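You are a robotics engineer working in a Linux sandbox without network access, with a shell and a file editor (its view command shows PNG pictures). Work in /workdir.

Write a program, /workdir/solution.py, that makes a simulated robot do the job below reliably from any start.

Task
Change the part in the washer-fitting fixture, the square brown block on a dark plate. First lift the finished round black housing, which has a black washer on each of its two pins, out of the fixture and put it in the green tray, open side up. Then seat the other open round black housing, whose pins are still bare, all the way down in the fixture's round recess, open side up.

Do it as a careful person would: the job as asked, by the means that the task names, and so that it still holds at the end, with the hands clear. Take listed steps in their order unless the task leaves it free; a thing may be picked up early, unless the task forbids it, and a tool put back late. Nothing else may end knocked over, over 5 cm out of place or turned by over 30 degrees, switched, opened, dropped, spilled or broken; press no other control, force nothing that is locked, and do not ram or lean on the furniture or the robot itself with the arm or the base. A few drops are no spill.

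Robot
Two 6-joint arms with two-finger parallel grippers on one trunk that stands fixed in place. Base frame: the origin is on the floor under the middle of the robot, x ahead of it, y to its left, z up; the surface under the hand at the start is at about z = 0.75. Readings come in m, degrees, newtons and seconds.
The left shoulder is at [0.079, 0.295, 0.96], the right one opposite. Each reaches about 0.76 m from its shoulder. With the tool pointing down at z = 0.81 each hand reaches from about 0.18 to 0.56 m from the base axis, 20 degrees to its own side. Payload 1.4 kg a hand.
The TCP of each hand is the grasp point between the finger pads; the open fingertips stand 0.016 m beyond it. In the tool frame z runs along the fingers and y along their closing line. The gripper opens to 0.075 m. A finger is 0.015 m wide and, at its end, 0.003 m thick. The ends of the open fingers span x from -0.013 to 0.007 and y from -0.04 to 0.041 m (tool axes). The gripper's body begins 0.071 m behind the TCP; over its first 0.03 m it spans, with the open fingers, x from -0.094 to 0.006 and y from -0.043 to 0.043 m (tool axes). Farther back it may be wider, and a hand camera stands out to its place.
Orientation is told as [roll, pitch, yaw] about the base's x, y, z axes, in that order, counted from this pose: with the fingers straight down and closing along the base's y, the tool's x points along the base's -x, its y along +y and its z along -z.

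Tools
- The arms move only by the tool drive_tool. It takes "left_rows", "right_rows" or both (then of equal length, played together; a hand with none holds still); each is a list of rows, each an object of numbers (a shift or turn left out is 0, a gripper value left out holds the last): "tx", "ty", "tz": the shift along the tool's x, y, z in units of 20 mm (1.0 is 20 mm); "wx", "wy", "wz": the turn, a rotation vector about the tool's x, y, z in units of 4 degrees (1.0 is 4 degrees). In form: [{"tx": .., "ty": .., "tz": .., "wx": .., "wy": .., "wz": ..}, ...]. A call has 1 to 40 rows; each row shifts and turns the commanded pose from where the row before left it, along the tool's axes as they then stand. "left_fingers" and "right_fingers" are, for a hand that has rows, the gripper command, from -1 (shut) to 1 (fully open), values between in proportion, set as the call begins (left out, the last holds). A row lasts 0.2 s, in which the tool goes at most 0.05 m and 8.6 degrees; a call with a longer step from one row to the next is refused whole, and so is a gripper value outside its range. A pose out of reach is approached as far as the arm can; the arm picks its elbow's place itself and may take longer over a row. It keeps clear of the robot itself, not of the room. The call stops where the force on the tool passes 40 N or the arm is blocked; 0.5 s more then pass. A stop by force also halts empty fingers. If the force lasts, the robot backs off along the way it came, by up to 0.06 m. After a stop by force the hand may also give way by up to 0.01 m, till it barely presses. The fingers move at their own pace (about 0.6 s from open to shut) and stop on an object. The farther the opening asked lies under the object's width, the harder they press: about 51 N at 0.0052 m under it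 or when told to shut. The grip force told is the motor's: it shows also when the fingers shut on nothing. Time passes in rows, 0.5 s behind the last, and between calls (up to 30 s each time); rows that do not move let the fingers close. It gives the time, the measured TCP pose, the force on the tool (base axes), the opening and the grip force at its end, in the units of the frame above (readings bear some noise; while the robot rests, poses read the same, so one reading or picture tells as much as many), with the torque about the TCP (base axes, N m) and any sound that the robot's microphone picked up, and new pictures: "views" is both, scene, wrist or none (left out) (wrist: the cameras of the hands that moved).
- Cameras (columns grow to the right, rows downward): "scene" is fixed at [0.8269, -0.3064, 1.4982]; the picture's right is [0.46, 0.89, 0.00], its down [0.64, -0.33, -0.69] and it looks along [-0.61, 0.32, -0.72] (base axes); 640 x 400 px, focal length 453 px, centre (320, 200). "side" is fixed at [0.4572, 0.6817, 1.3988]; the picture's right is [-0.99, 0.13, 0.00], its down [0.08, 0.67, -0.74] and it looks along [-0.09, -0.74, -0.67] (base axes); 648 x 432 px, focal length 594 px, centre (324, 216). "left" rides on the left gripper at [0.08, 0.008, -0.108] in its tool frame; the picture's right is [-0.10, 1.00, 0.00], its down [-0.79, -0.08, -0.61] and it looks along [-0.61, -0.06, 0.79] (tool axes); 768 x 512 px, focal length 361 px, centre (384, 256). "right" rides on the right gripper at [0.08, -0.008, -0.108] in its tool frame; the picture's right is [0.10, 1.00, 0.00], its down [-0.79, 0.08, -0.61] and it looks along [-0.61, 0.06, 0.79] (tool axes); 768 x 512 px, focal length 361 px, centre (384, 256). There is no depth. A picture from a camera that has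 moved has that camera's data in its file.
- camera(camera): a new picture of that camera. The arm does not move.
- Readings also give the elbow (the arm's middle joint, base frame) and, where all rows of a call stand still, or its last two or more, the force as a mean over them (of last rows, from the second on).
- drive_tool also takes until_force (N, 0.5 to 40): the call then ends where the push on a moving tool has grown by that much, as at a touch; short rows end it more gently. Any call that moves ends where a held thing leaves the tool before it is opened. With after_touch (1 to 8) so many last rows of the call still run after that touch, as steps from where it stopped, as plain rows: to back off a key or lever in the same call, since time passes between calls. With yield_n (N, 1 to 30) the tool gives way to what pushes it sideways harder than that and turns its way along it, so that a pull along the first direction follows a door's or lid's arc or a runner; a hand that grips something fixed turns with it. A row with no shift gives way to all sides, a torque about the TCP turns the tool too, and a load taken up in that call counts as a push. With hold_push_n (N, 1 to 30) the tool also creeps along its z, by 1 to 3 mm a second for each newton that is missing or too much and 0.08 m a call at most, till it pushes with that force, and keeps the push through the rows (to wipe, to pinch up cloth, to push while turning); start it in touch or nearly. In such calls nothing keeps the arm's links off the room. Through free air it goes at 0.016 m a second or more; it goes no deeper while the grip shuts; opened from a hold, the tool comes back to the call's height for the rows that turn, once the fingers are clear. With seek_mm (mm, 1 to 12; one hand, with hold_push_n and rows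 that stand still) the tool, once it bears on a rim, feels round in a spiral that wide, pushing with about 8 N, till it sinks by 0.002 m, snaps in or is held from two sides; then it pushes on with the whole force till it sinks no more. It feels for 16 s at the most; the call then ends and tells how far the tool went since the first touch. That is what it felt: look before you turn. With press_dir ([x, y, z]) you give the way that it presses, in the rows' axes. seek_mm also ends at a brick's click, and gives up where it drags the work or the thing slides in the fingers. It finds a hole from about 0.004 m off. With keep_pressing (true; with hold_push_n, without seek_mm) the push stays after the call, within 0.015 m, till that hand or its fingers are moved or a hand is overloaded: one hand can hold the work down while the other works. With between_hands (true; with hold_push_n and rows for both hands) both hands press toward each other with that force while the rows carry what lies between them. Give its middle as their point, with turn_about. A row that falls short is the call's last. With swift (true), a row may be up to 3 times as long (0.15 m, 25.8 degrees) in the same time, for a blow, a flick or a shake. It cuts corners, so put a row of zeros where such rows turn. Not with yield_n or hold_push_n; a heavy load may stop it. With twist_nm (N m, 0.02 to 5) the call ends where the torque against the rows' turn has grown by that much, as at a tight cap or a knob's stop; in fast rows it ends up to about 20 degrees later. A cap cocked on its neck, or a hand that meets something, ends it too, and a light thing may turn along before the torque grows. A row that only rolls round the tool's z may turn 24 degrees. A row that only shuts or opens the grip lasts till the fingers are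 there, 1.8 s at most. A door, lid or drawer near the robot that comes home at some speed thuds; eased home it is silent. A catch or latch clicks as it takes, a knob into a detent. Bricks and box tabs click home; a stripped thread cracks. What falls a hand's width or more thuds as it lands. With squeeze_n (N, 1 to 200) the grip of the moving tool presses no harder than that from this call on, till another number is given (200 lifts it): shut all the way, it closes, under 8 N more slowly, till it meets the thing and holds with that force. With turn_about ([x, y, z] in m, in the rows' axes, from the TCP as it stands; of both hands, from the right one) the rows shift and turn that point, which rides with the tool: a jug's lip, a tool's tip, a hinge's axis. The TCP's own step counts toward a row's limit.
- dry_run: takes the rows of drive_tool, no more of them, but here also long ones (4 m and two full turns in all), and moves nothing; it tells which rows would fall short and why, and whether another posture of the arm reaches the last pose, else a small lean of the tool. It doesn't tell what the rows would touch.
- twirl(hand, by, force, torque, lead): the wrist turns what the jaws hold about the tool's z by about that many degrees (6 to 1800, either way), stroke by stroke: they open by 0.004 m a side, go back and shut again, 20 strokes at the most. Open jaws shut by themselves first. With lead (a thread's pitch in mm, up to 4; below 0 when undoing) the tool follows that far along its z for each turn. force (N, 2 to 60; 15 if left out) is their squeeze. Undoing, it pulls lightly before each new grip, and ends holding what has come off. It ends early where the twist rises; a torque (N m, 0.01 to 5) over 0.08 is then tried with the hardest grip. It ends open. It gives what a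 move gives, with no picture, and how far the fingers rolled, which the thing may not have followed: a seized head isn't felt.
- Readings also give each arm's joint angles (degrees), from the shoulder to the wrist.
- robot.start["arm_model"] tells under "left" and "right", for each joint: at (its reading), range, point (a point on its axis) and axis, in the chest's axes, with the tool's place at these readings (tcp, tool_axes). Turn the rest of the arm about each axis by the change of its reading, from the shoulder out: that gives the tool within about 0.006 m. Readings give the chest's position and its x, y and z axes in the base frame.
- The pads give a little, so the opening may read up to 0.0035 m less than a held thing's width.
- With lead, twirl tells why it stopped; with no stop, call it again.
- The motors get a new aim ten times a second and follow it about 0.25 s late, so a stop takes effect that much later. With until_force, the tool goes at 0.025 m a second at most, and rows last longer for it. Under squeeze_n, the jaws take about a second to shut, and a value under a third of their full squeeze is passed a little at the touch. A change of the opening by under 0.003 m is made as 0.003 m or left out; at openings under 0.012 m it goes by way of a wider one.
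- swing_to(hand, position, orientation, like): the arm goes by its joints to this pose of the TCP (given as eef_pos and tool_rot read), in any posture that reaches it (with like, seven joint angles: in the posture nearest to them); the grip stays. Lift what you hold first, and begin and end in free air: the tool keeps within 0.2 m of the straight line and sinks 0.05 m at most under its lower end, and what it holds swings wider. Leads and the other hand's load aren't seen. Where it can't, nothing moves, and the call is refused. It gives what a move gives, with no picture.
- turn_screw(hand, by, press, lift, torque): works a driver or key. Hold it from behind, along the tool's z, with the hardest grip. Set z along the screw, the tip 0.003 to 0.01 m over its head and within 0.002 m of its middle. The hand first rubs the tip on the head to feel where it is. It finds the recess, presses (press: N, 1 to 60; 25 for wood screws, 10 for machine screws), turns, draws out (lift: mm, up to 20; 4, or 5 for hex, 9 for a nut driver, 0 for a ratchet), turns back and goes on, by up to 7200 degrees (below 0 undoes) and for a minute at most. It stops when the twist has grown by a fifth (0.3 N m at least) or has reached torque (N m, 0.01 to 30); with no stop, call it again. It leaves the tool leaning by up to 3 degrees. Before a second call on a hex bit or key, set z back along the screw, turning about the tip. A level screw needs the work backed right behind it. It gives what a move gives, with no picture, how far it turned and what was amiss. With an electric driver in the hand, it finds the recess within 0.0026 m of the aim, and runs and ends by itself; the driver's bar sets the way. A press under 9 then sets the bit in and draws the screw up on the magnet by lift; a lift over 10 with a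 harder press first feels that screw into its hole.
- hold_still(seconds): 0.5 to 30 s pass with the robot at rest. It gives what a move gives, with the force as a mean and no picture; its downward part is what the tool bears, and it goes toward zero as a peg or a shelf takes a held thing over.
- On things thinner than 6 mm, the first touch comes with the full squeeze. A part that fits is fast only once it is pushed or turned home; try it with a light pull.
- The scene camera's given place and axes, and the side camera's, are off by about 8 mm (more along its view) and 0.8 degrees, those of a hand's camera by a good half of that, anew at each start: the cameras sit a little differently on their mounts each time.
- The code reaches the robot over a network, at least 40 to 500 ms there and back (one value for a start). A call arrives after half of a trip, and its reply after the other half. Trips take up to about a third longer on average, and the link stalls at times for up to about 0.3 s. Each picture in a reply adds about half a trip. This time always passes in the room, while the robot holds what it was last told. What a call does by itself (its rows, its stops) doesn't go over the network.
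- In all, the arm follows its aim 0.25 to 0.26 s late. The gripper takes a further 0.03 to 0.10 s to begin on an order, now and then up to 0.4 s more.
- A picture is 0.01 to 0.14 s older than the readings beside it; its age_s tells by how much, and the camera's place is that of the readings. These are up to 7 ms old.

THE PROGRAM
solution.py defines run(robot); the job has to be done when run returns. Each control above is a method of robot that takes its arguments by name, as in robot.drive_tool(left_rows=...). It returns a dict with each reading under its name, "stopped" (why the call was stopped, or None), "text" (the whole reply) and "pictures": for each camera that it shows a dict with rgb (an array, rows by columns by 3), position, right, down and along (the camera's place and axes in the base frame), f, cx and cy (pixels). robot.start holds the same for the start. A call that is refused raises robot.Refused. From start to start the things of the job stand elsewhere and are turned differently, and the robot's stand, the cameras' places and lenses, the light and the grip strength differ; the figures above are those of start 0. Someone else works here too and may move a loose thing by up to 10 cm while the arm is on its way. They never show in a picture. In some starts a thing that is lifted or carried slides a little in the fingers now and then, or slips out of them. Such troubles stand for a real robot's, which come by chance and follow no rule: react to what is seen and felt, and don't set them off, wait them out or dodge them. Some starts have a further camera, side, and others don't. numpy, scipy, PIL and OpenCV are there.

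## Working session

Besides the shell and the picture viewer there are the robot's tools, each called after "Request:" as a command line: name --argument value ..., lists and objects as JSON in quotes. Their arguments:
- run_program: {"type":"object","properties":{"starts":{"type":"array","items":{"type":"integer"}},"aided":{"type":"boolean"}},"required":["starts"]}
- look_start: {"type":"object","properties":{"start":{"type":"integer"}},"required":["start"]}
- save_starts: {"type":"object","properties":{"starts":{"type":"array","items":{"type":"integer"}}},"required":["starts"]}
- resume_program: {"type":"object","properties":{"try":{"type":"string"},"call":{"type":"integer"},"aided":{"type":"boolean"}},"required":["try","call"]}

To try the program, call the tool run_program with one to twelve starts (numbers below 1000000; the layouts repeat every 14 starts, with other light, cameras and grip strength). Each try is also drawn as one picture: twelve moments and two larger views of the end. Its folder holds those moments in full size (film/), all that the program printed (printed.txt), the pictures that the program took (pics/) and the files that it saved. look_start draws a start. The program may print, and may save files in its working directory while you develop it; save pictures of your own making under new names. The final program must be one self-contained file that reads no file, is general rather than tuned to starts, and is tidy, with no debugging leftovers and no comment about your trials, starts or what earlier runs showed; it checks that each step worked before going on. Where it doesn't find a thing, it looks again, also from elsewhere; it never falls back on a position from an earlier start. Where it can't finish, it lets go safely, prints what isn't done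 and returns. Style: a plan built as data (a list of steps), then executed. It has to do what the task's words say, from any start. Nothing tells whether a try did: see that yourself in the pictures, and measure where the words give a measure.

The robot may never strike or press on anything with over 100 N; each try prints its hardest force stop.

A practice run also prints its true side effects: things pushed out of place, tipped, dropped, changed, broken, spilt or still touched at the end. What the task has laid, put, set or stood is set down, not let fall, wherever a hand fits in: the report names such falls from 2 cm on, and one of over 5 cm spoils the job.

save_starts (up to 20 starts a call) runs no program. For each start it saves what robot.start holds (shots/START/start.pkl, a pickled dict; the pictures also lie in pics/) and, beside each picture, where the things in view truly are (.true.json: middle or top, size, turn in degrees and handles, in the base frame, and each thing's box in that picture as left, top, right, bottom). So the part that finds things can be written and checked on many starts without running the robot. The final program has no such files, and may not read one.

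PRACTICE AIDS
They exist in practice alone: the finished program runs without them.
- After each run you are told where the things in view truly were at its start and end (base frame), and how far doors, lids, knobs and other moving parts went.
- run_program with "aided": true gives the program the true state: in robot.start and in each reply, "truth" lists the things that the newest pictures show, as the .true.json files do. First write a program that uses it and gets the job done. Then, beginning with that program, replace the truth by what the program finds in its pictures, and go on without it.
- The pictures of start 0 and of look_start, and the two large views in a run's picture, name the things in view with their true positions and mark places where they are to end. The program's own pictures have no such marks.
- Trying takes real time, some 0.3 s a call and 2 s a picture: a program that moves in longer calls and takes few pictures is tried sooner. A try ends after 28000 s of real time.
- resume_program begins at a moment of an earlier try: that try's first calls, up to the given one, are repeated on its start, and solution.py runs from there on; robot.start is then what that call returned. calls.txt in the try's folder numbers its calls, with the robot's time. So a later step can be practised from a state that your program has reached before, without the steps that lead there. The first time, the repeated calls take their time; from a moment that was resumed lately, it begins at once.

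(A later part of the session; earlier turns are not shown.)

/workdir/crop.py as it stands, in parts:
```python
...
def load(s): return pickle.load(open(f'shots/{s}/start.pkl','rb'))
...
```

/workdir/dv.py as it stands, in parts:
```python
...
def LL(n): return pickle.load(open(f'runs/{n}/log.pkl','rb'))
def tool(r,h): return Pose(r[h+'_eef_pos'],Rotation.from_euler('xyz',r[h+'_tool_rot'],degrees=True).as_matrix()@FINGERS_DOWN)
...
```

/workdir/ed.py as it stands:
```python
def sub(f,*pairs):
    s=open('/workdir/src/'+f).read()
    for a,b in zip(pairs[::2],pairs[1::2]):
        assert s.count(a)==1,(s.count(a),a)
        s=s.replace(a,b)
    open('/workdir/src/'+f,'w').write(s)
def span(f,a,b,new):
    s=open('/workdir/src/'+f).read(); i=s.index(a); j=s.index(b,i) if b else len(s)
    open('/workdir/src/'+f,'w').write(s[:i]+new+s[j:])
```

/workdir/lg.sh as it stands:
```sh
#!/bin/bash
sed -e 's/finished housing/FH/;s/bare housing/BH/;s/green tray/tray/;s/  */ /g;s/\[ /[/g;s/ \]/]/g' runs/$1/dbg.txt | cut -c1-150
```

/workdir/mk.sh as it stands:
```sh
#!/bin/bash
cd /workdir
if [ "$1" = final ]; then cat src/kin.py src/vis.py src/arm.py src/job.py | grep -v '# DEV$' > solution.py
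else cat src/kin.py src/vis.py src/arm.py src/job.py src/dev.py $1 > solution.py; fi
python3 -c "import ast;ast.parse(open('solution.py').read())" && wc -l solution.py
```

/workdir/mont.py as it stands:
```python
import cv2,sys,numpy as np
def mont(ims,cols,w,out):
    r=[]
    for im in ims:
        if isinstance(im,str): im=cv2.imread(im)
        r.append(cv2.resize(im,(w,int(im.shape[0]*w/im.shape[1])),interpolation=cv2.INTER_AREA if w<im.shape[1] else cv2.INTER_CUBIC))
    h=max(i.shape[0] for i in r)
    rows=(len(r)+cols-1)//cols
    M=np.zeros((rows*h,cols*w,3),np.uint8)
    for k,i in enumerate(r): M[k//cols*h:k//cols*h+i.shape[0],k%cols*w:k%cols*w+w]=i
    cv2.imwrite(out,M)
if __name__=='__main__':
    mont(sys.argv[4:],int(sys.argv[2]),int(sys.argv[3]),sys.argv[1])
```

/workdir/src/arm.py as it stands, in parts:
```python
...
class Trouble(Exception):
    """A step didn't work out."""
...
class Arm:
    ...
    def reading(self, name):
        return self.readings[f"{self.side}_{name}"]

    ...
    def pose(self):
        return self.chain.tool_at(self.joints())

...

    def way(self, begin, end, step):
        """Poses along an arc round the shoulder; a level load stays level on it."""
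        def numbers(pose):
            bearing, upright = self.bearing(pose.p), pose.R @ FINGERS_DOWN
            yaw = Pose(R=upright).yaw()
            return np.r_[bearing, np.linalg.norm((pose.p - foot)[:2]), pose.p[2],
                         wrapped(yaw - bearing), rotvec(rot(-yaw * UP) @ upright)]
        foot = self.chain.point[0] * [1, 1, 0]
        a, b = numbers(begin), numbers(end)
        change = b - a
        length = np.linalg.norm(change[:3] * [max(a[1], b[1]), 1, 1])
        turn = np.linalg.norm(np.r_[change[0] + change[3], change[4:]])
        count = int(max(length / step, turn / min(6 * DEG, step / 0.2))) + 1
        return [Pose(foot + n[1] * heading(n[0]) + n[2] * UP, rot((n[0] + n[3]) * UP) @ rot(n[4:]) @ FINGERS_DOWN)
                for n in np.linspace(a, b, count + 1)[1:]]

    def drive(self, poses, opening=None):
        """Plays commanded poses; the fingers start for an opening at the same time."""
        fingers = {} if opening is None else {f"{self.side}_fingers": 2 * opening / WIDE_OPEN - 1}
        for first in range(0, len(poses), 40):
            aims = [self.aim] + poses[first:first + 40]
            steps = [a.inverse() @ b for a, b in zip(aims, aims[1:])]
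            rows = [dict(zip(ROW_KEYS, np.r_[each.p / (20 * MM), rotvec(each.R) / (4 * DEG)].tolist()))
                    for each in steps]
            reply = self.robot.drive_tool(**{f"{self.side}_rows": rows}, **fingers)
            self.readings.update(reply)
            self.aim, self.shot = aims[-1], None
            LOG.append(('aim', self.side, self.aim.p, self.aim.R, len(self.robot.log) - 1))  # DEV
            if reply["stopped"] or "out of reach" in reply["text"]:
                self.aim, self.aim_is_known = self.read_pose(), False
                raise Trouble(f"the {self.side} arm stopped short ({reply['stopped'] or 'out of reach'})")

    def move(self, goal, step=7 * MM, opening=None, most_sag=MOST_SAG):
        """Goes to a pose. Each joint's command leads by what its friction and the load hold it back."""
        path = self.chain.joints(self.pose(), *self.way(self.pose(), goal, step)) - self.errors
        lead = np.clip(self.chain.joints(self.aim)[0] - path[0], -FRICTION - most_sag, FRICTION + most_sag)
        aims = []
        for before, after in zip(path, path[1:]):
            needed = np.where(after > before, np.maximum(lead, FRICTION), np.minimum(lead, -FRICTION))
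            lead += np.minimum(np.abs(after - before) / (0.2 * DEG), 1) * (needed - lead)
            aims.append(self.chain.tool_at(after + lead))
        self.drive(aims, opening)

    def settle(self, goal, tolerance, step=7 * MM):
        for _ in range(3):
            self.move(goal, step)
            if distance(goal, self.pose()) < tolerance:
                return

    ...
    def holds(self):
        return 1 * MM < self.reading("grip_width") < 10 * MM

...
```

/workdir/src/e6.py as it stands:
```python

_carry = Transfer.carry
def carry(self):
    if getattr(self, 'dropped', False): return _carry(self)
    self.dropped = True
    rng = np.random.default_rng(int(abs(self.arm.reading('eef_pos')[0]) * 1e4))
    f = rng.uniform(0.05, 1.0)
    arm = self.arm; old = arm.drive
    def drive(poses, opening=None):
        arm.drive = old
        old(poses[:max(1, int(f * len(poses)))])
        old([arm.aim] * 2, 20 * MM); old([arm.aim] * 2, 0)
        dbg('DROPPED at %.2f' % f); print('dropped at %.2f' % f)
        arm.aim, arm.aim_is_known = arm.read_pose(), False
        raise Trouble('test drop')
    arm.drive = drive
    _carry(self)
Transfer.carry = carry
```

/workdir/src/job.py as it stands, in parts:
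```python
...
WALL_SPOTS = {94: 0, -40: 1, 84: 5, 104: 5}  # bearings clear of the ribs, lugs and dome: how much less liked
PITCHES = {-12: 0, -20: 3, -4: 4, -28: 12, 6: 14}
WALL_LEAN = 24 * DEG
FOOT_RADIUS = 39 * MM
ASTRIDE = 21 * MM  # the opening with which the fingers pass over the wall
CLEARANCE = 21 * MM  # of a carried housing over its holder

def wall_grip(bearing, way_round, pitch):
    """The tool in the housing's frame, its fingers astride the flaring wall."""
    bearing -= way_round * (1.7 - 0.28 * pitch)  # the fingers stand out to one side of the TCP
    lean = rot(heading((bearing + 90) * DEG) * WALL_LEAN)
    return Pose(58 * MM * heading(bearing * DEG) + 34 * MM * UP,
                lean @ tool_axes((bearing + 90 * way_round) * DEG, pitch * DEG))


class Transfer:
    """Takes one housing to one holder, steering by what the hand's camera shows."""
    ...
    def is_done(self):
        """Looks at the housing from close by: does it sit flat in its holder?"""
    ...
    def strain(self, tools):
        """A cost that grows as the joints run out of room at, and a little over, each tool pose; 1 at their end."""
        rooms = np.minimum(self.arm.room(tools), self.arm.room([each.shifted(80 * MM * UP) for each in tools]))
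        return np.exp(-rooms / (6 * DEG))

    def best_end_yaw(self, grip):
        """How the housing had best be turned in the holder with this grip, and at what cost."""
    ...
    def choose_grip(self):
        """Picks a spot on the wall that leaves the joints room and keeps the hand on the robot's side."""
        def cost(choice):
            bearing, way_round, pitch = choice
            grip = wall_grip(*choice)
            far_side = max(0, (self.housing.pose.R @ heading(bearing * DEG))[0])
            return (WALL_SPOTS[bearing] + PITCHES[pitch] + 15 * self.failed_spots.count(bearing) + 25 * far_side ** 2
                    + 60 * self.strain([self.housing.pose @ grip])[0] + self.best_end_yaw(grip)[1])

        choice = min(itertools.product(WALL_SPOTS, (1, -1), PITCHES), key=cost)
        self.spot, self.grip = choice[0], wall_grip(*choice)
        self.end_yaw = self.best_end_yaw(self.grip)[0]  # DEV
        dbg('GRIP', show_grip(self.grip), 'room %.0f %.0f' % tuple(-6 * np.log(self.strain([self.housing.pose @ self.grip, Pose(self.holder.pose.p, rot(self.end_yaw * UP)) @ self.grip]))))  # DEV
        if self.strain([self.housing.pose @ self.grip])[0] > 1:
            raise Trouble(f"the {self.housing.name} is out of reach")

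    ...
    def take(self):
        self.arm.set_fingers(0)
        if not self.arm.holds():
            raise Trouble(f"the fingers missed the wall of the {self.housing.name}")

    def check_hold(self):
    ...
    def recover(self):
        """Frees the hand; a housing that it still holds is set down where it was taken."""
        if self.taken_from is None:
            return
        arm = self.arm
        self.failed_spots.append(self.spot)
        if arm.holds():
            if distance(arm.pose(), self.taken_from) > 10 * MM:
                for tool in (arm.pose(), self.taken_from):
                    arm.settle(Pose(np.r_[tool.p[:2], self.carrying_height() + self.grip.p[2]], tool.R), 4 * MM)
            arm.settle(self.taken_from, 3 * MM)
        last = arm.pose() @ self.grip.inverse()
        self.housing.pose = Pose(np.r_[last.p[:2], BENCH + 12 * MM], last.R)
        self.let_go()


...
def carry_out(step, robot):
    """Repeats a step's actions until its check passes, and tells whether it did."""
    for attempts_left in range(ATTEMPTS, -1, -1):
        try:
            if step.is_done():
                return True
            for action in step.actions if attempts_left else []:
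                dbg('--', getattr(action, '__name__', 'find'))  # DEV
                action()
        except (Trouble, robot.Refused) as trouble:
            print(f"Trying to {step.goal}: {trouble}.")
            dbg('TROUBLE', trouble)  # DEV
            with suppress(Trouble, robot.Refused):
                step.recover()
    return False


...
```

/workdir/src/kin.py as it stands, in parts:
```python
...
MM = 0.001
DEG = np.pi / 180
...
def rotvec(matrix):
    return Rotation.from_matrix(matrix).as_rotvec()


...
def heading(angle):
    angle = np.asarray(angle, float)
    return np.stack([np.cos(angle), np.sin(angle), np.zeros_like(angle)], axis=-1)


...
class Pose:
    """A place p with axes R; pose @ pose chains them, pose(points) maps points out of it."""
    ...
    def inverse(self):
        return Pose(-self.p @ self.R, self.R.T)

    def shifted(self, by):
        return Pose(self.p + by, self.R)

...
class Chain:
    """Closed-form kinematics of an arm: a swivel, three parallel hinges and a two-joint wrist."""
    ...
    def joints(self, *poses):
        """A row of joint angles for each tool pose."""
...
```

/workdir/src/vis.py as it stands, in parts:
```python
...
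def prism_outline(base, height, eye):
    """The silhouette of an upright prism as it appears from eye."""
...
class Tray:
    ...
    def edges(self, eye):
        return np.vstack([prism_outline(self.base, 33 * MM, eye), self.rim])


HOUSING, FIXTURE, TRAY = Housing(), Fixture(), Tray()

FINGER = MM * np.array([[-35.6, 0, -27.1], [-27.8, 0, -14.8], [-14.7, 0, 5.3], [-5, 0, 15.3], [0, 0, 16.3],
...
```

```bash
cd /workdir && ./lg.sh 013_start52 | awk '/DROPPED/{c++} c>=1' | cut -c1-128 | head -62; echo ...;  ./lg.sh 013_start52 | tail -28 | head -18 | cut -c1-200
```

```text
DROPPED at 0.94
TROUBLE test drop
 #22 r t 40.7 [382. -311.7 845.8] [23.7, -12.5, 8.8] F [-2.8, 1.4, -0.6] w 0.0 46.5 
 #23 r t 42.5 [381.5 -311.6 846.5] [23.8, -12.3, 8.8] F [-2.9, 0.3, 0.0] w 0.0171 0.2 
 #24 r t 44.3 [377.5 -327.1 877.1] [24.4, -11.8, 8.6] F [0.6, 0.7, -3.8] w 0.0171 0.0 
 #25 r t 45.9 [334.7 -256. 900.4] [1.9, -12.8, 8.4] F [3.2, 0.4, 0.0] w 0.075 0.1 
 #26 r t 46.7 [335.1 -256.7 896.7] [0.8, -12.7, 8.2] F [0.1, -0.4, 3.4] w 0.075 0.1 
calibrate 0.94 [-0.5 1.5 1.7] [0.2 0.1 0.1]
see FH 0.79 [-0.4 -2.7 -2.8] z 9.2 tilt 9.2 r 18.4 z 137.4 phi 177 lean 4.3 pitch -1.8 TRUE 17 12 low -4 tilt 10
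see tray 0.96 [-18.1 -14.9 -7.] tilt 0.6 REL [18. 14.8 11.2] 9.8 TRUE 17 12 low -4 tilt 10
-- choose_grip
GRIP r 58.0 z 34.0 phi 99 lean 24.0 pitch -12.0 room 27 21
-- reach
 #28 r t 50.4 [376.7 -190.3 863.2] [-14.4, -17.6, -18.1] F [-5.1, -4.1, 0.4] w 0.0213 0.1 
see FH 0.81 [0.2 1.5 0.4] z 9.6 tilt 8.6 r 71.9 z 94.0 phi 103 lean 23.7 pitch -12.3 TRUE 17 12 low -4 tilt 10
 #30 r t 52.5 [378.2 -187.6 828.4] [-15.0, -17.3, -17.9] F [-1.2, -1.1, 1.1] w 0.0213 0.0 
see FH 0.81 [0.4 0.4 -0.9] z 8.7 tilt 8.8 r 70.1 z 60.2 phi 105 lean 24.4 pitch -11.8 TRUE 17 12 low -4 tilt 10
 #32 r t 54.8 [384.2 -200. 799.9] [-15.3, -17.5, -18.0] F [-2.1, 0.5, 1.8] w 0.0213 0.6 
 #33 r t 55.6 [383.5 -199.7 798.8] [-14.9, -17.7, -17.9] F [3.8, 3.1, -2.2] w 0.0213 0.0 
 #34 r t 56.4 [383.5 -199. 800.8] [-14.8, -17.2, -17.9] F [-2.4, -0.4, -2.0] w 0.0213 0.0 
see FH 0.82 [-0.2 -2.7 0.4] z 9.1 tilt 8.9 r 60.0 z 32.6 phi 101 lean 24.2 pitch -11.4 TRUE 17 12 low -4 tilt 10
-- take
 #36 r t 63.1 [385.8 -196.4 801.6] [-13.9, -17.5, -18.2] F [0.5, 0.1, -3.5] w 0.0075 60.3 
-- lift
 #37 r t 65.3 [385.3 -195.9 849.3] [-14.0, -17.3, -18.1] F [3.0, 1.6, -5.1] w 0.0075 60.0 
 #38 r t 66.1 [385.4 -196.9 853.6] [-13.9, -17.4, -18.2] F [0.2, 0.4, -3.8] w 0.0075 59.7 
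see FH 0.83 [2.1 -4.9 3.8] z 63.5 tilt 7.4 r 59.9 z 33.1 phi 100 lean 21.1 pitch -11.3 TRUE 8 20 low 52 tilt 8
-- carry
 #40 r t 68.1 [350.6 -202.6 844.4] [-18.0, -12.8, 0.1] F [3.7, 2.9, -2.3] w 0.0072 60.5 
-- lower
see FH 0.83 [-0.1 0.2 0.1] z 58.7 tilt 1.5 r 59.7 z 32.9 phi 100 lean 21.2 pitch -11.4 TRUE 3 22 low 56 tilt 2
see tray 0.00 [12.2 -8.3 0.3] tilt 0.0 REL [-10.8 13.2 58.4] 1.5 TRUE 3 22 low 56 tilt 2
 #42 r t 70.1 [351. -201.4 847.2] [-18.0, -13.1, 0.7] F [-0.7, -1.5, -4.0] w 0.0072 59.7 
find tray 0.59 [326. -291.9 750.] tilt 4.5
 #44 r t 73.1 [380.3 -243. 839.6] [-18.0, -11.4, -45.2] F [-1.0, 1.5, -2.3] w 0.0072 60.3 
see FH 0.84 [-0. -0.3 -0.3] z 55.0 tilt 0.9 r 59.9 z 33.1 phi 100 lean 21.2 pitch -11.3 TRUE 18 14 low 53 tilt 2
see tray 0.00 [-0.3 -2.8 0.] tilt 0.0 REL [3.9 4.8 55.] 0.9 TRUE 18 14 low 53 tilt 2
 #46 r t 75.0 [381.5 -243.2 843.3] [-18.0, -11.3, -45.3] F [-3.9, -1.5, -3.9] w 0.0072 60.7 
find tray 0.68 [284.1 -299.3 750.] tilt 9.5
 #48 r t 78.1 [355. -294.2 842.6] [-18.6, -10.1, -87.4] F [6.2, 2.5, -3.8] w 0.0072 60.2 
see FH 0.84 [-0. 0.1 0.] z 59.0 tilt 0.4 r 59.9 z 33.1 phi 100 lean 21.2 pitch -11.3 TRUE 23 -3 low 57 tilt 1
see tray 0.00 [-8.2 -14.1 0.4] tilt 0.1 REL [10. 13.8 58.5] 0.4 TRUE 23 -3 low 57 tilt 1
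 #50 r t 80.0 [355.9 -294.7 843.7] [-18.3, -10.1, -87.8] F [0.1, 0.7, -5.1] w 0.0072 60.1 
TROUBLE the tray isn't to be seen
 #55 r t 81.7 [359.6 -294.5 845.5] [-17.6, -10.2, -87.8] F [-3.2, -0.8, -3.5] w 0.0072 60.1 
 #56 r t 89.3 [384.3 -196.4 840.4] [-13.9, -17.0, -18.4] F [4.1, 1.3, -2.2] w 0.0072 59.7 
 #57 r t 90.1 [384.1 -197.7 845.6] [-14.2, -17.7, -18.0] F [-1.4, -1.7, -3.2] w 0.0072 60.0 
 #58 r t 92.1 [389.8 -199.2 803.] [-14.4, -19.1, -18.1] F [0.6, 0.0, 2.1] w 0.0072 60.3 
 #59 r t 92.9 [387.3 -198.3 800.5] [-14.8, -18.4, -17.9] F [-3.9, -3.9, 2.1] w 0.0072 59.7 
 #60 r t 93.7 [387.1 -199.5 801.3] [-14.7, -18.2, -18.1] F [1.9, 2.3, -2.9] w 0.0072 59.9 
 #61 r t 94.6 [388.4 -199.2 801.] [-14.6, -18.5, -18.3] F [-2.6, -0.9, -0.5] w 0.0072 60.4 
 #62 r t 96.2 [387.4 -199.8 801.2] [-14.8, -18.3, -18.3] F [-3.2, -2.2, 0.7] w 0.0171 0.1 
 #63 r t 98.0 [380.2 -188.2 830.7] [-15.0, -17.8, -18.2] F [0.8, -0.6, -2.4] w 0.0171 0.1 
 #64 r t 99.4 [379.9 -187.8 882.5] [-15.0, -17.8, -18.2] F [-0.4, -0.9, -3.5] w 0.0171 0.1 
 #65 r t 101.2 [341.3 -262.7 897.9] [0.7, -12.7, 6.9] F [4.3, 0.8, 0.3] w 0.075 0.1 
calibrate 0.92 [-0.6 1.5 1.8] [0.2 0.1 0.]
see FH 0.80 [0.7 -1.4 -2.2] z 9.8 tilt 9.1 r 20.0 z 137.7 phi 175 lean 5.1 pitch -2.4 TRUE 7 18 low -3 tilt 9
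see tray 0.33 [-11.9 -11.4 6.9] tilt 11.1 REL [12.2 11.5 0.1] 19.9 TRUE 7 18 low -3 tilt 9
-- choose_grip
GRIP r 58.0 z 34.0 phi 107 lean 24.0 pitch -4.0 room 30 18
-- reach
 #67 r t 104.2 [374.4 -194.4 863.3] [-15.1, -11.4, -9.0] F [-5.5, -4.7, -0.2] w 0.0207 0.1 
...
find tray 0.58 [197.1 -323.6 750.] tilt 8.7
 #87 r t 133.4 [324.7 -348.6 842.3] [-5.0, -6.0, -102.2] F [10.7, -1.1, -1.8] w 0.0096 59.7 
see FH 0.31 [2.5 -0.9 -2.7] z 41.4 tilt 12.0 r 56.8 z 37.7 phi 101 lean 19.3 pitch -9.8 TRUE 21 3 low 31 tilt 14
see FH 0.78 [-3.1 -6.8 7.] z 51.1 tilt 12.3 r 57.5 z 33.3 phi 102 lean 16.4 pitch 2.1 TRUE 21 3 low 31 tilt 14
see tray 0.06 [18.2 11.6 -0.6] tilt 0.2 REL [45.8 -44.2 51.8] 12.4 TRUE 21 3 low 31 tilt 14
TROUBLE row 1 steps farther than a row can; nothing moved
TROUBLE row 1 steps farther than a row can; nothing moved
TROUBLE row 1 steps farther than a row can; nothing moved
TROUBLE row 1 steps farther than a row can; nothing moved
TROUBLE row 1 steps farther than a row can; nothing moved
-- park
-- park
TROUBLE row 1 steps farther than a row can; nothing moved
-- park
-- park
TROUBLE row 1 steps farther than a row can; nothing moved
-- park
-- park
```

View /workdir/runs/013_start52/film.png

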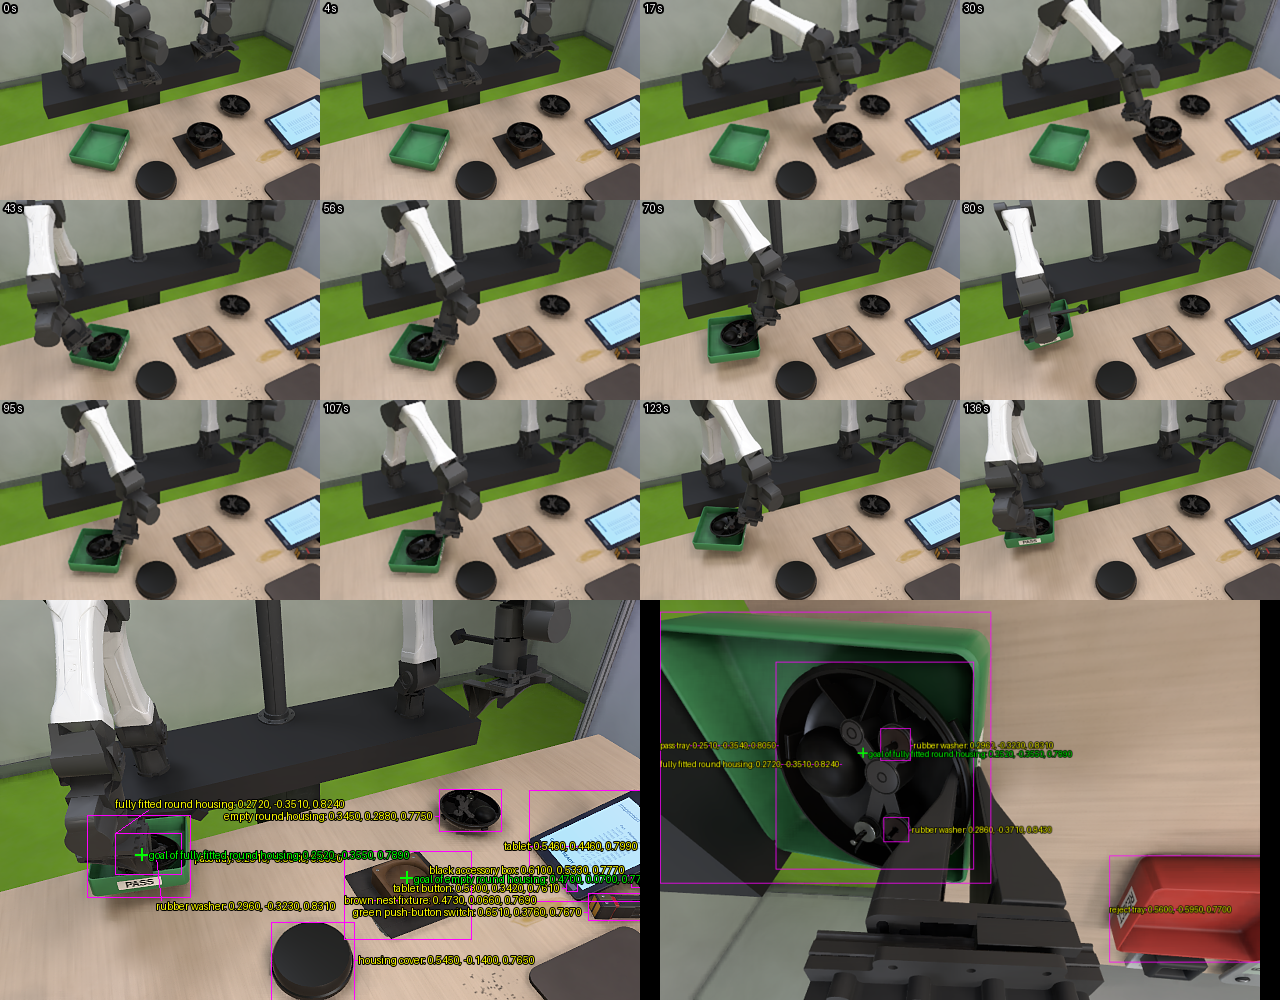

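```bash
cd /workdir && python3 - <<'E'
from dv import *
L=LL('013_start52'); N=pickle.load(open('runs/013_start52/notes.pkl','rb'))
print(L[87][1]['text'][-900:])
a=[n for n in N if n[0]=='aim'][-1]; t=tool(L[87][1],'right'); print((a[2]-t.p)*1000, rotvec(t.R.T@a[3])/DEG)
c=Chain(L[0][1],'right'); print(c.joints(Pose(a[2],a[3]),t)/DEG,c.low/DEG,c.high/DEG)
E
```

```text
t: 133.4
left_eef_pos: [0.2752, 0.3385, 0.9702]
left_tool_rot: [0.1, -10.3, 10.1]
left_force: [1.0, 0.5, 0.6]
left_torque: [0.02, 0.04, 0.03]
left_grip_width: 0.075
left_grasp_force: 0.1
left_joint angles: [-10.1, -11.6, 0.0, 116.3, 65.0, 90.1, 0.0]
left_elbow: [0.0271, 0.294, 1.219]
right_eef_pos: [0.3247, -0.3486, 0.8423]
right_tool_rot: [-5.0, -6.0, -102.2]
right_force: [10.7, -1.1, -1.8]
right_torque: [-0.14, 0.0, 0.96]
right_grip_width: 0.0096
right_grasp_force: 59.7
right_joint angles: [-15.8, 12.1, 0.0, 123.4, 49.1, 96.3, 86.9]
right_elbow: [0.133, -0.3209, 1.218]
right joints allow a turn about the tool's z of: [20.0, -220.0]
chest position: [0.0002, 0.0, 0.9601]
chest axes: [[1.0, 0.0, 0.0], [0.0, 1.0, 0.0], [0.0, 0.0, 1.0]]
[-59.2  19.    3.2] [14.3  2.1  2.9]
[[-16.6  12.3 125.9  60.9  94.6  90.4]
 [-15.8  12.1 123.4  49.1  96.3  86.9]] [-148.  -88.   24.  -88.    2. -118.] [173. 118. 138.  88. 178. 118.]
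```

```bash
cd /workdir && python3 - <<'E'
from ed import *
sub('arm.py','''        for first in range(0, len(poses), 40):
''','''        poses = self.way(self.aim, poses[0], 45 * MM, 8 * DEG) + poses[1:]
        for first in range(0, len(poses), 40):
''','''    def way(self, begin, end, step):''','''    def way(self, begin, end, step, turn_step):''',
'turn / min(6 * DEG, step / 0.2))) + 1','turn / turn_step)) + 1',
'''        path = self.chain.joints(self.pose(), *self.way(self.pose(), goal, step)) - self.errors
''','''        way = self.way(self.pose(), goal, step, min(6 * DEG, step / 0.2))
        path = self.chain.joints(self.pose(), *way) - self.errors
''')
sub('vis.py','''        return np.vstack([prism_outline(self.base, 33 * MM, eye), self.rim])
''','''        return np.vstack([prism_outline(self.base, 33 * MM, eye), self.rim])

    def gap_to_wall(self, point):
        return np.linalg.norm(self.base[:, :2] - point[:2], axis=1).min()
''')
span('job.py','        def cost(choice):','        choice = min(','''        def cost(choice):
            bearing, _, pitch = choice
            housing, grip = self.housing.pose, wall_grip(*choice)
            outward = housing.R @ heading(bearing * DEG)
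            outer_finger = self.cell.tray.pose.inverse()(housing(grip.p) + ASTRIDE / 2 * outward)
            return (WALL_SPOTS[bearing] + PITCHES[pitch] + 25 * max(0, outward[0]) ** 2
                    + 20 * sum(abs(bearing - each) < 25 for each in self.failed_spots)
                    + 80 * np.exp(-(TRAY.gap_to_wall(outer_finger) / (10 * MM)) ** 2)
                    + 60 * self.strain([housing @ grip])[0] + self.best_end_yaw(grip)[1])

''')
sub('job.py','CLEARANCE = 21 * MM','CLEARANCE = 27 * MM',
'"""Picks a spot on the wall that leaves the joints room and keeps the hand on the robot\'s side."""','"""Picks a spot on the wall with room for the fingers and the joints, if possible on the robot\'s side."""',
'''        if not self.arm.holds():
            raise Trouble(f"the fingers missed the wall of the {self.housing.name}")
''','''        if not self.arm.holds() or self.arm.reading("grip_width") > WIDEST_WALL:
            raise Trouble(f"the fingers didn't shut on just the wall of the {self.housing.name}")
''','''WALL_LEAN = 24 * DEG
''','''WALL_LEAN = 24 * DEG
WIDEST_WALL = 5.5 * MM
''','''            arm.settle(self.taken_from, 3 * MM)
''','''            with suppress(Trouble):  # a stop on the way down means that it stands
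                arm.settle(self.taken_from, 4 * MM)
''','''        try:
            if step.is_done():''','''        try:
            step.recover()
            if step.is_done():''','''            with suppress(Trouble, robot.Refused):
                step.recover()
''','')
E
./mk.sh src/e6.py; ./lg.sh 013_start54 | awk '/DROPPED/{c++} c>=1' | cut -c1-128 | head -26 | grep -v '#'; for s in 50 51 53 54 55; do ./lg.sh 013_start$s | awk '/DROPPED/{c=2} /^see [BF]H|^find/{if(c>0){print; c--}}' | cut -c1-128; done
```

```text
1066 solution.py
DROPPED at 0.34
TROUBLE test drop
calibrate 0.96 [-1.2 6.3 -3.7] [-0.1 -0.1 0.2]
see FH 0.84 [-2.3 0.9 0.9] z 12.9 tilt 20.8 r 40.5 z 128.9 phi -160 lean 17.7 pitch 1.4 TRUE 130 151 low -15 tilt 20
-- choose_grip
GRIP r 58.0 z 34.0 phi -45 lean 24.0 pitch -12.0 room 32 26
-- reach
see FH 0.76 [1. -2.5 -1.2] z 11.7 tilt 19.9 r 55.8 z 92.3 phi -54 lean 23.8 pitch -9.7 TRUE 130 151 low -15 tilt 20
see FH 0.84 [-1.4 1. -0.7] z 11.0 tilt 20.1 r 70.8 z 61.9 phi -48 lean 23.7 pitch -11.6 TRUE 130 151 low -15 tilt 20
see FH 0.82 [-0.9 1.1 -1.5] z 9.5 tilt 20.0 r 54.8 z 37.5 phi -41 lean 24.7 pitch -12.3 TRUE 130 151 low -15 tilt 20
see FH 0.82 [-0.9 0.1 -0.3] z 9.3 tilt 19.9 r 54.1 z 36.5 phi -42 lean 24.7 pitch -12.6 TRUE 130 151 low -15 tilt 20
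see FH 0.77 [-1.1 0.9 26.2] z 38.2 tilt 0.8 r 35.2 z 106.0 phi -145 lean 0.4 pitch -10.7 TRUE 61 62 low 40 tilt 0
see FH 0.79 [-0.1 3.1 0.2] z 38.4 tilt 0.3 r 67.6 z 93.5 phi 108 lean 24.5 pitch -19.7 TRUE 61 62 low 40 tilt 0
see BH 0.83 [0.3 -9.2 -11.2] z 0.8 tilt 0.2 r 40.4 z 144.7 phi -55 lean 0.1 pitch -9.6 TRUE -116 177 low 0 tilt 0
see BH 0.89 [0.1 -3.4 0.2] z 1.0 tilt 0.1 r 66.6 z 90.9 phi 72 lean 24.2 pitch -27.4 TRUE -116 177 low 0 tilt 0
see FH 0.84 [-3.8 -1.9 24.6] z 36.6 tilt 0.2 r 64.6 z 114.8 phi -68 lean 0.3 pitch -20.7 TRUE 146 211 low 37 tilt 0
see FH 0.81 [3.1 -0.6 1.] z 37.6 tilt 0.2 r 72.1 z 96.8 phi -52 lean 23.9 pitch -12.2 TRUE 146 211 low 37 tilt 0
see BH 0.70 [-13.7 10.6 -10.8] z 1.2 tilt 0.4 r 18.2 z 147.2 phi -54 lean -0.2 pitch -10.3 TRUE -20 114 low 0 tilt 0
see BH 0.80 [-2.5 5.4 -2.1] z -0.8 tilt 1.0 r 68.2 z 99.5 phi -44 lean 25.2 pitch -11.1 TRUE -20 114 low 0 tilt 0
see FH 0.79 [-7.2 -6.1 26.] z 38.0 tilt 1.6 r 64.5 z 108.6 phi -71 lean -0.0 pitch -21.8 TRUE 203 229 low 37 tilt 0
see FH 0.76 [3.8 2.4 -1.1] z 36.9 tilt 1.9 r 74.4 z 99.1 phi -52 lean 23.8 pitch -13.0 TRUE 203 229 low 37 tilt 0
see BH 0.81 [2.4 4.9 26.5] z 38.5 tilt 0.8 r 69.6 z 107.7 phi -4 lean -0.7 pitch -20.9 TRUE -9 33 low 37 tilt 0
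see BH 0.83 [2.2 -0.1 2.] z 40.5 tilt 2.0 r 73.7 z 95.4 phi 69 lean 23.7 pitch -29.7 TRUE -9 33 low 37 tilt 0
see FH 0.84 [-2.3 0.9 0.9] z 12.9 tilt 20.8 r 40.5 z 128.9 phi -160 lean 17.7 pitch 1.4 TRUE 130 151 low -15 tilt 20
see FH 0.76 [1. -2.5 -1.2] z 11.7 tilt 19.9 r 55.8 z 92.3 phi -54 lean 23.8 pitch -9.7 TRUE 130 151 low -15 tilt 20
see BH 0.61 [4.9 6.6 0.7] z 12.7 tilt 28.4 r 64.9 z 121.7 phi 156 lean 25.2 pitch 3.4 TRUE -12 87 low -16 tilt 31
see BH 0.85 [-7. 4.3 6.3] z 19.0 tilt 30.9 r 74.5 z 82.3 phi 124 lean 26.0 pitch 8.5 TRUE -12 87 low -16 tilt 31
see FH 0.86 [2.1 1.9 -1.4] z 10.6 tilt 17.8 r 7.6 z 139.5 phi 31 lean 2.4 pitch 7.7 TRUE 134 103 low -10 tilt 18
see FH 0.77 [1. -1. -1.7] z 8.9 tilt 17.7 r 63.6 z 96.8 phi -37 lean 23.9 pitch -4.0 TRUE 134 103 low -10 tilt 18
see BH 0.87 [6.7 12.9 -11.3] z 0.7 tilt 0.3 r 38.6 z 144.2 phi -176 lean -0.1 pitch -9.5 TRUE -47 147 low 0 tilt 0
see BH 0.85 [-1.5 3.2 -1.2] z -0.5 tilt 0.8 r 67.6 z 97.1 phi 112 lean 24.1 pitch -11.7 TRUE -47 147 low 0 tilt 0
```

```bash
cd /workdir && { cat <<'E'

_run2 = run
def run(robot):
    x = [t for t in robot.start['truth'] if t['name'] == 'pass tray' and 'centre' in t][0]['centre'][0]
    mode = {347: 'A', 462: 'A', 395: 'B', 356: 'B', 325: 'C'}.get(round(x * 1000), 'D')
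    print('mode', mode)
    rng = np.random.default_rng(int(robot.start['left_eef_pos'][0] * 1e4))
    def off(*things):
        d = heading(rng.uniform(0, 7)) * rng.uniform(0.04, 0.1); print('belief off', things[0].name, d * 1000)
        for t in things: t.pose = t.pose.shifted(d)
    m = Transfer.measure_holder
    if mode != 'D': Transfer.carry = _carry
    if mode == 'A':
        def measure_holder(self): m(self); off(self.holder)
        Transfer.measure_holder = measure_holder
    if mode == 'C':
        def measure_holder(self):
            off(self.holder); m(self); off(self.housing)
        Transfer.measure_holder = measure_holder
    if mode == 'B':
        for k in ('scene', 'side'): robot.start['pictures'].pop(k, None)
    _run2(robot)
E
} > /tmp/x.py; cat src/e6.py /tmp/x.py > src/e7.py; ./mk.sh src/e7.py
```

```text
1088 solution.py
```

Request:
run_program --starts '[52,56,57,58,59,60]' --aided true

```text
start 52: the program ran to its end; ended at 164 s after 111 calls; force stops 0; side effects: none; picture: runs/014_start52/film.png
truly, at the start (base frame, m): fully fitted round housing middle [0.47, 0.069, 0.8], turned -90.0 degrees; pass tray top [0.351, -0.271, 0.754], turned 144.0 degrees; empty round housing middle [0.345, 0.288, 0.775], turned 140.0 degrees; brown nest top [0.47, 0.07, 0.775], turned -90.0 degrees; pass tray middle [0.351, -0.271, 0.77], turned 144.0 degrees; rubber washer middle [0.491, 0.099, 0.81], turned -90.0 degrees; rubber washer middle [0.491, 0.049, 0.81], turned -90.0 degrees; housing cover middle [0.545, -0.14, 0.765], turned -90.0 degrees; brown nest fixture middle [0.473, 0.066, 0.769], turned -90.0 degrees; tablet button middle [0.58, 0.342, 0.761], slid to -0.0 (shut 0.0, open 0.001); tablet middle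 [0.546, 0.446, 0.799], turned -9.0 degrees
truly, at the end (base frame, m): fully fitted round housing middle [0.349, -0.27, 0.779], turned -29.0 degrees; pass tray top [0.351, -0.271, 0.754], turned 144.0 degrees; empty round housing middle [0.471, 0.071, 0.8], turned 138.0 degrees; brown nest top [0.47, 0.07, 0.775], turned -90.0 degrees; rubber washer middle [0.333, -0.237, 0.789], turned -29.0 degrees; rubber washer middle [0.377, -0.261, 0.789], turned -29.0 degrees; pass tray middle [0.351, -0.271, 0.77], turned 144.0 degrees; tablet middle [0.546, 0.446, 0.799], turned -9.0 degrees; tablet button middle [0.58, 0.342, 0.761], slid to -0.0 (shut 0.0, open 0.001); housing cover middle [0.545, -0.14, 0.765], turned -90.0 degrees; brown nest fixture middle [0.473, 0.067, 0.769], turned -90.0 degrees; black box lid middle [0.61, 0.534, 0.806], turned to -0.0 degrees (shut 0.0, open 170.0); green push-button switch middle [0.651, 0.376, 0.767], turned -23.0 degrees; reject tray middle [0.56, -0.595, 0.77], turned -90.0 degrees; black accessory box middle [0.61, 0.533, 0.777], turned -99.0 degrees
truly, parts that move: tablet button slides from 0 (shut) to 1 (open) mm: -0 at the start, -0 to -0 on the way, -0 at the end; black box lid turns from 0 (shut) to 170 (open) degrees: -0 at the start, -0 to -0 on the way, -0 at the end; inspect button slides from 0 (shut) to 3 (open) mm: -0 at the start, -0 to -0 on the way, -0 at the end; reset button slides from 0 (shut) to 3 (open) mm: -0 at the start, -0 to -0 on the way, -0 at the end; clear button slides from 0 (shut) to 3 (open) mm: -0 at the start, -0 to -0 on the way, -0 at the end; console power switch turns from 0 (shut) to 50 (open) degrees: 50 at the start, 50 to 50 on the way, 50 at the end; green button slides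 from 0 (shut) to 3 (open) mm: -0 at the start, -0 to -0 on the way, -0 at the end
mode D
dropped at 0.27
Trying to put the finished housing in the green tray: test drop.
dropped at 0.95
Trying to seat the bare housing in the fixture: test drop.
The part is changed.

start 56: the program ran to its end; ended at 110 s after 72 calls; force stops 0; side effects: none; picture: runs/014_start56/film.png
truly, at the start (base frame, m): fully fitted round housing middle [0.52, 0.069, 0.8], turned -90.0 degrees; pass tray top [0.347, -0.189, 0.754], turned 40.0 degrees; empty round housing middle [0.33, 0.255, 0.775], turned 21.0 degrees; brown nest top [0.52, 0.07, 0.775], turned -90.0 degrees; pass tray middle [0.347, -0.189, 0.77], turned 40.0 degrees; rubber washer middle [0.541, 0.099, 0.81], turned -90.0 degrees; rubber washer middle [0.541, 0.049, 0.81], turned -90.0 degrees; brown nest fixture middle [0.523, 0.066, 0.769], turned -90.0 degrees; housing cover middle [0.595, -0.14, 0.765], turned -90.0 degrees; tablet button middle [0.63, 0.342, 0.761], slid to -0.0 (shut 0.0, open 0.001); tablet middle [0.596, 0.446, 0.799], turned -9.0 degrees; green push-button switch middle [0.701, 0.376, 0.767], turned -23.0 degrees; green button middle [0.72, 0.42, 0.766], slid to -0.0 (shut 0.0, open 0.003)
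truly, at the end (base frame, m): fully fitted round housing middle [0.348, -0.188, 0.779], turned -26.0 degrees; pass tray top [0.347, -0.189, 0.754], turned 40.0 degrees; empty round housing middle [0.522, 0.07, 0.8], turned 38.0 degrees; brown nest top [0.52, 0.07, 0.775], turned -90.0 degrees; rubber washer middle [0.376, -0.178, 0.789], turned -26.0 degrees; rubber washer middle [0.33, -0.157, 0.789], turned -26.0 degrees; pass tray middle [0.347, -0.189, 0.77], turned 40.0 degrees; tablet middle [0.596, 0.446, 0.799], turned -9.0 degrees; housing cover middle [0.595, -0.14, 0.765], turned -90.0 degrees; tablet button middle [0.63, 0.342, 0.761], slid to -0.0 (shut 0.0, open 0.001); brown nest fixture middle [0.523, 0.067, 0.769], turned -90.0 degrees
truly, parts that move: tablet button slides from 0 (shut) to 1 (open) mm: -0 at the start, -0 to -0 on the way, -0 at the end; green button slides from 0 (shut) to 3 (open) mm: -0 at the start, -0 to -0 on the way, -0 at the end; console power switch turns from 0 (shut) to 50 (open) degrees: 50 at the start, 50 to 50 on the way, 50 at the end; inspect button slides from 0 (shut) to 3 (open) mm: -0 at the start, -0 to -0 on the way, -0 at the end; reset button slides from 0 (shut) to 3 (open) mm: -0 at the start, -0 to -0 on the way, -0 at the end; clear button slides from 0 (shut) to 3 (open) mm: -0 at the start, -0 to -0 on the way, -0 at the end; black box lid turns from 0 (shut) to 170 (open) degrees: -0 at the start, -0 to -0 on the way, -0 at the end
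mode A
belief off green tray [93.  28.5  0. ]
belief off fixture [-13.3 -39.7   0. ]
The part is changed.

start 57: the program ran to its end; ended at 145 s after 81 calls; force stops 0; side effects: none; picture: runs/014_start57/film.png
truly, at the start (base frame, m): fully fitted round housing middle [0.57, 0.069, 0.8], turned -90.0 degrees; pass tray top [0.462, -0.191, 0.754], turned -25.0 degrees; empty round housing middle [0.426, 0.338, 0.775], turned -73.0 degrees; brown nest top [0.57, 0.07, 0.775], turned -90.0 degrees; pass tray middle [0.462, -0.191, 0.77], turned -25.0 degrees; rubber washer middle [0.591, 0.099, 0.81], turned -90.0 degrees; rubber washer middle [0.591, 0.049, 0.81], turned -90.0 degrees; brown nest fixture middle [0.573, 0.066, 0.769], turned -90.0 degrees; tablet button middle [0.68, 0.342, 0.761], slid to -0.0 (shut 0.0, open 0.001); tablet middle [0.646, 0.446, 0.799], turned -9.0 degrees; housing cover middle [0.645, -0.14, 0.765], turned -90.0 degrees
truly, at the end (base frame, m): fully fitted round housing middle [0.463, -0.192, 0.779], turned -31.0 degrees; pass tray top [0.462, -0.191, 0.754], turned -25.0 degrees; empty round housing middle [0.569, 0.069, 0.8], turned -177.0 degrees; brown nest top [0.57, 0.07, 0.775], turned -90.0 degrees; rubber washer middle [0.449, -0.158, 0.789], turned -31.0 degrees; pass tray middle [0.462, -0.191, 0.77], turned -25.0 degrees; rubber washer middle [0.492, -0.184, 0.789], turned -31.0 degrees; tablet middle [0.646, 0.446, 0.799], turned -9.0 degrees
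truly, parts that move: tablet button slides from 0 (shut) to 1 (open) mm: -0 at the start, -0 to -0 on the way, -0 at the end; console power switch turns from 0 (shut) to 50 (open) degrees: 50 at the start, 50 to 50 on the way, 50 at the end; inspect button slides from 0 (shut) to 3 (open) mm: -0 at the start, -0 to -0 on the way, -0 at the end; reset button slides from 0 (shut) to 3 (open) mm: -0 at the start, -0 to -0 on the way, -0 at the end; clear button slides from 0 (shut) to 3 (open) mm: -0 at the start, -0 to -0 on the way, -0 at the end; green button slides from 0 (shut) to 3 (open) mm: -0 at the start, -0 to -0 on the way, -0 at the end; black box lid turns from 0 (shut) to 170 (open) degrees: -0 at the start, -0 to -0 on the way, -0 at the end
mode A
belief off green tray [58.3 47.2  0. ]
belief off fixture [72.6 23.6  0. ]
The part is changed.

start 58: the program ran to its end; ended at 181 s after 89 calls; force stops 0; side effects: none; picture: runs/014_start58/film.png
truly, at the start (base frame, m): fully fitted round housing middle [0.52, -0.031, 0.8], turned -90.0 degrees; pass tray top [0.395, -0.389, 0.754], turned 96.0 degrees; empty round housing middle [0.317, 0.182, 0.775], turned -90.0 degrees; brown nest top [0.52, -0.03, 0.775], turned -90.0 degrees; rubber washer middle [0.541, -0.051, 0.81], turned -90.0 degrees; pass tray middle [0.395, -0.389, 0.77], turned 96.0 degrees; brown nest fixture middle [0.523, -0.034, 0.769], turned -90.0 degrees; rubber washer middle [0.541, -0.001, 0.81], turned -90.0 degrees; housing cover middle [0.595, -0.24, 0.765], turned -90.0 degrees
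truly, at the end (base frame, m): fully fitted round housing middle [0.397, -0.39, 0.779], turned -77.0 degrees; pass tray top [0.395, -0.389, 0.754], turned 96.0 degrees; empty round housing middle [0.521, -0.031, 0.8], turned -173.0 degrees; brown nest top [0.52, -0.03, 0.775], turned -90.0 degrees; rubber washer middle [0.41, -0.356, 0.789], turned -77.0 degrees; rubber washer middle [0.422, -0.405, 0.789], turned -77.0 degrees; pass tray middle [0.395, -0.389, 0.77], turned 96.0 degrees; tablet middle [0.596, 0.346, 0.799], turned -9.0 degrees; housing cover middle [0.595, -0.24, 0.765], turned -90.0 degrees; tablet button middle [0.63, 0.242, 0.761], slid to -0.0 (shut 0.0, open 0.001); black box lid middle [0.66, 0.434, 0.806], turned to -0.0 degrees (shut 0.0, open 170.0); black accessory box middle [0.66, 0.433, 0.777], turned -99.0 degrees; brown nest fixture middle [0.523, -0.034, 0.769], turned -90.0 degrees
truly, parts that move: tablet button slides from 0 (shut) to 1 (open) mm: -0 at the start, -0 to -0 on the way, -0 at the end; black box lid turns from 0 (shut) to 170 (open) degrees: -0 at the start, -0 to -0 on the way, -0 at the end; green button slides from 0 (shut) to 3 (open) mm: -0 at the start, -0 to -0 on the way, -0 at the end; console power switch turns from 0 (shut) to 50 (open) degrees: 50 at the start, 50 to 50 on the way, 50 at the end
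mode B
The part is changed.

start 59: the program ran to its end; ended at 174 s after 83 calls; force stops 0; side effects: none; picture: runs/014_start59/film.png
truly, at the start (base frame, m): fully fitted round housing middle [0.52, -0.031, 0.8], turned -90.0 degrees; pass tray top [0.356, -0.247, 0.754], turned 75.0 degrees; empty round housing middle [0.354, 0.228, 0.775], turned 88.0 degrees; brown nest top [0.52, -0.03, 0.775], turned -90.0 degrees; pass tray middle [0.356, -0.247, 0.77], turned 75.0 degrees; rubber washer middle [0.541, -0.051, 0.81], turned -90.0 degrees; rubber washer middle [0.541, -0.001, 0.81], turned -90.0 degrees; brown nest fixture middle [0.523, -0.034, 0.769], turned -90.0 degrees; housing cover middle [0.595, -0.24, 0.765], turned -90.0 degrees; tablet button middle [0.63, 0.242, 0.761], slid to -0.0 (shut 0.0, open 0.001); tablet middle [0.596, 0.346, 0.799], turned -9.0 degrees
truly, at the end (base frame, m): fully fitted round housing middle [0.357, -0.246, 0.779], turned -22.0 degrees; pass tray top [0.356, -0.247, 0.754], turned 75.0 degrees; empty round housing middle [0.521, -0.031, 0.8], turned 168.0 degrees; brown nest top [0.52, -0.03, 0.775], turned -90.0 degrees; rubber washer middle [0.337, -0.215, 0.789], turned -22.0 degrees; rubber washer middle [0.385, -0.234, 0.789], turned -22.0 degrees; pass tray middle [0.356, -0.247, 0.77], turned 75.0 degrees; tablet middle [0.596, 0.346, 0.799], turned -9.0 degrees; housing cover middle [0.595, -0.24, 0.765], turned -90.0 degrees; tablet button middle [0.63, 0.242, 0.761], slid to -0.0 (shut 0.0, open 0.001); black box lid middle [0.66, 0.434, 0.806], turned to -0.0 degrees (shut 0.0, open 170.0); black accessory box middle [0.66, 0.433, 0.777], turned -99.0 degrees
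truly, parts that move: tablet button slides from 0 (shut) to 1 (open) mm: -0 at the start, -0 to -0 on the way, -0 at the end; black box lid turns from 0 (shut) to 170 (open) degrees: -0 at the start, -0 to -0 on the way, -0 at the end; green button slides from 0 (shut) to 3 (open) mm: -0 at the start, -0 to -0 on the way, -0 at the end; console power switch turns from 0 (shut) to 50 (open) degrees: 50 at the start, 50 to 50 on the way, 50 at the end; inspect button slides from 0 (shut) to 3 (open) mm: -0 at the start, -0 to -0 on the way, -0 at the end
mode B
The part is changed.

start 60: the program ran to its end; ended at 204 s after 125 calls; force stops 0; side effects: none; picture: runs/014_start60/film.png
truly, at the start (base frame, m): fully fitted round housing middle [0.52, 0.019, 0.8], turned -90.0 degrees; pass tray top [0.325, -0.268, 0.754], turned 36.0 degrees; empty round housing middle [0.348, 0.244, 0.775], turned 122.0 degrees; brown nest top [0.52, 0.02, 0.775], turned -90.0 degrees; pass tray middle [0.325, -0.268, 0.77], turned 36.0 degrees; rubber washer middle [0.541, 0.049, 0.81], turned -90.0 degrees; rubber washer middle [0.541, -0.001, 0.81], turned -90.0 degrees; brown nest fixture middle [0.523, 0.016, 0.769], turned -90.0 degrees; housing cover middle [0.595, -0.19, 0.765], turned -90.0 degrees; tablet button middle [0.63, 0.292, 0.761], slid to -0.0 (shut 0.0, open 0.001); tablet middle [0.596, 0.396, 0.799], turned -9.0 degrees
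truly, at the end (base frame, m): fully fitted round housing middle [0.323, -0.272, 0.779], turned -32.0 degrees; pass tray top [0.325, -0.268, 0.754], turned 36.0 degrees; empty round housing middle [0.522, 0.02, 0.8], turned 177.0 degrees; brown nest top [0.521, 0.02, 0.775], turned -90.0 degrees; rubber washer middle [0.309, -0.239, 0.789], turned -32.0 degrees; rubber washer middle [0.352, -0.265, 0.789], turned -32.0 degrees; pass tray middle [0.325, -0.268, 0.77], turned 36.0 degrees; tablet middle [0.596, 0.396, 0.799], turned -9.0 degrees; housing cover middle [0.595, -0.19, 0.765], turned -90.0 degrees; tablet button middle [0.63, 0.292, 0.761], slid to -0.0 (shut 0.0, open 0.001)
truly, parts that move: tablet button slides from 0 (shut) to 1 (open) mm: -0 at the start, -0 to -0 on the way, -0 at the end; black box lid turns from 0 (shut) to 170 (open) degrees: -0 at the start, -0 to -0 on the way, -0 at the end; console power switch turns from 0 (shut) to 50 (open) degrees: 50 at the start, 50 to 50 on the way, 50 at the end; inspect button slides from 0 (shut) to 3 (open) mm: -0 at the start, -0 to -0 on the way, -0 at the end; reset button slides from 0 (shut) to 3 (open) mm: -0 at the start, -0 to -0 on the way, -0 at the end; green button slides from 0 (shut) to 3 (open) mm: -0 at the start, -0 to -0 on the way, -0 at the end
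mode C
belief off green tray [ 51.8 -21.9   0. ]
belief off finished housing [-44.7   1.8   0. ]
Trying to put the finished housing in the green tray: the right arm stopped short (stopped in row 8 (right hand): the held thing left the tool; the commanded pose is now the measured one).
Trying to put the finished housing in the green tray: the right arm stopped short (stopped in row 7 (right hand): the held thing left the tool; the commanded pose is now the measured one).
belief off fixture [  3.3 -78.1   0. ]
belief off bare housing [-51.6 -43.4   0. ]
Trying to seat the bare housing in the fixture: the bare housing is no longer where it was.
The part is changed.
```

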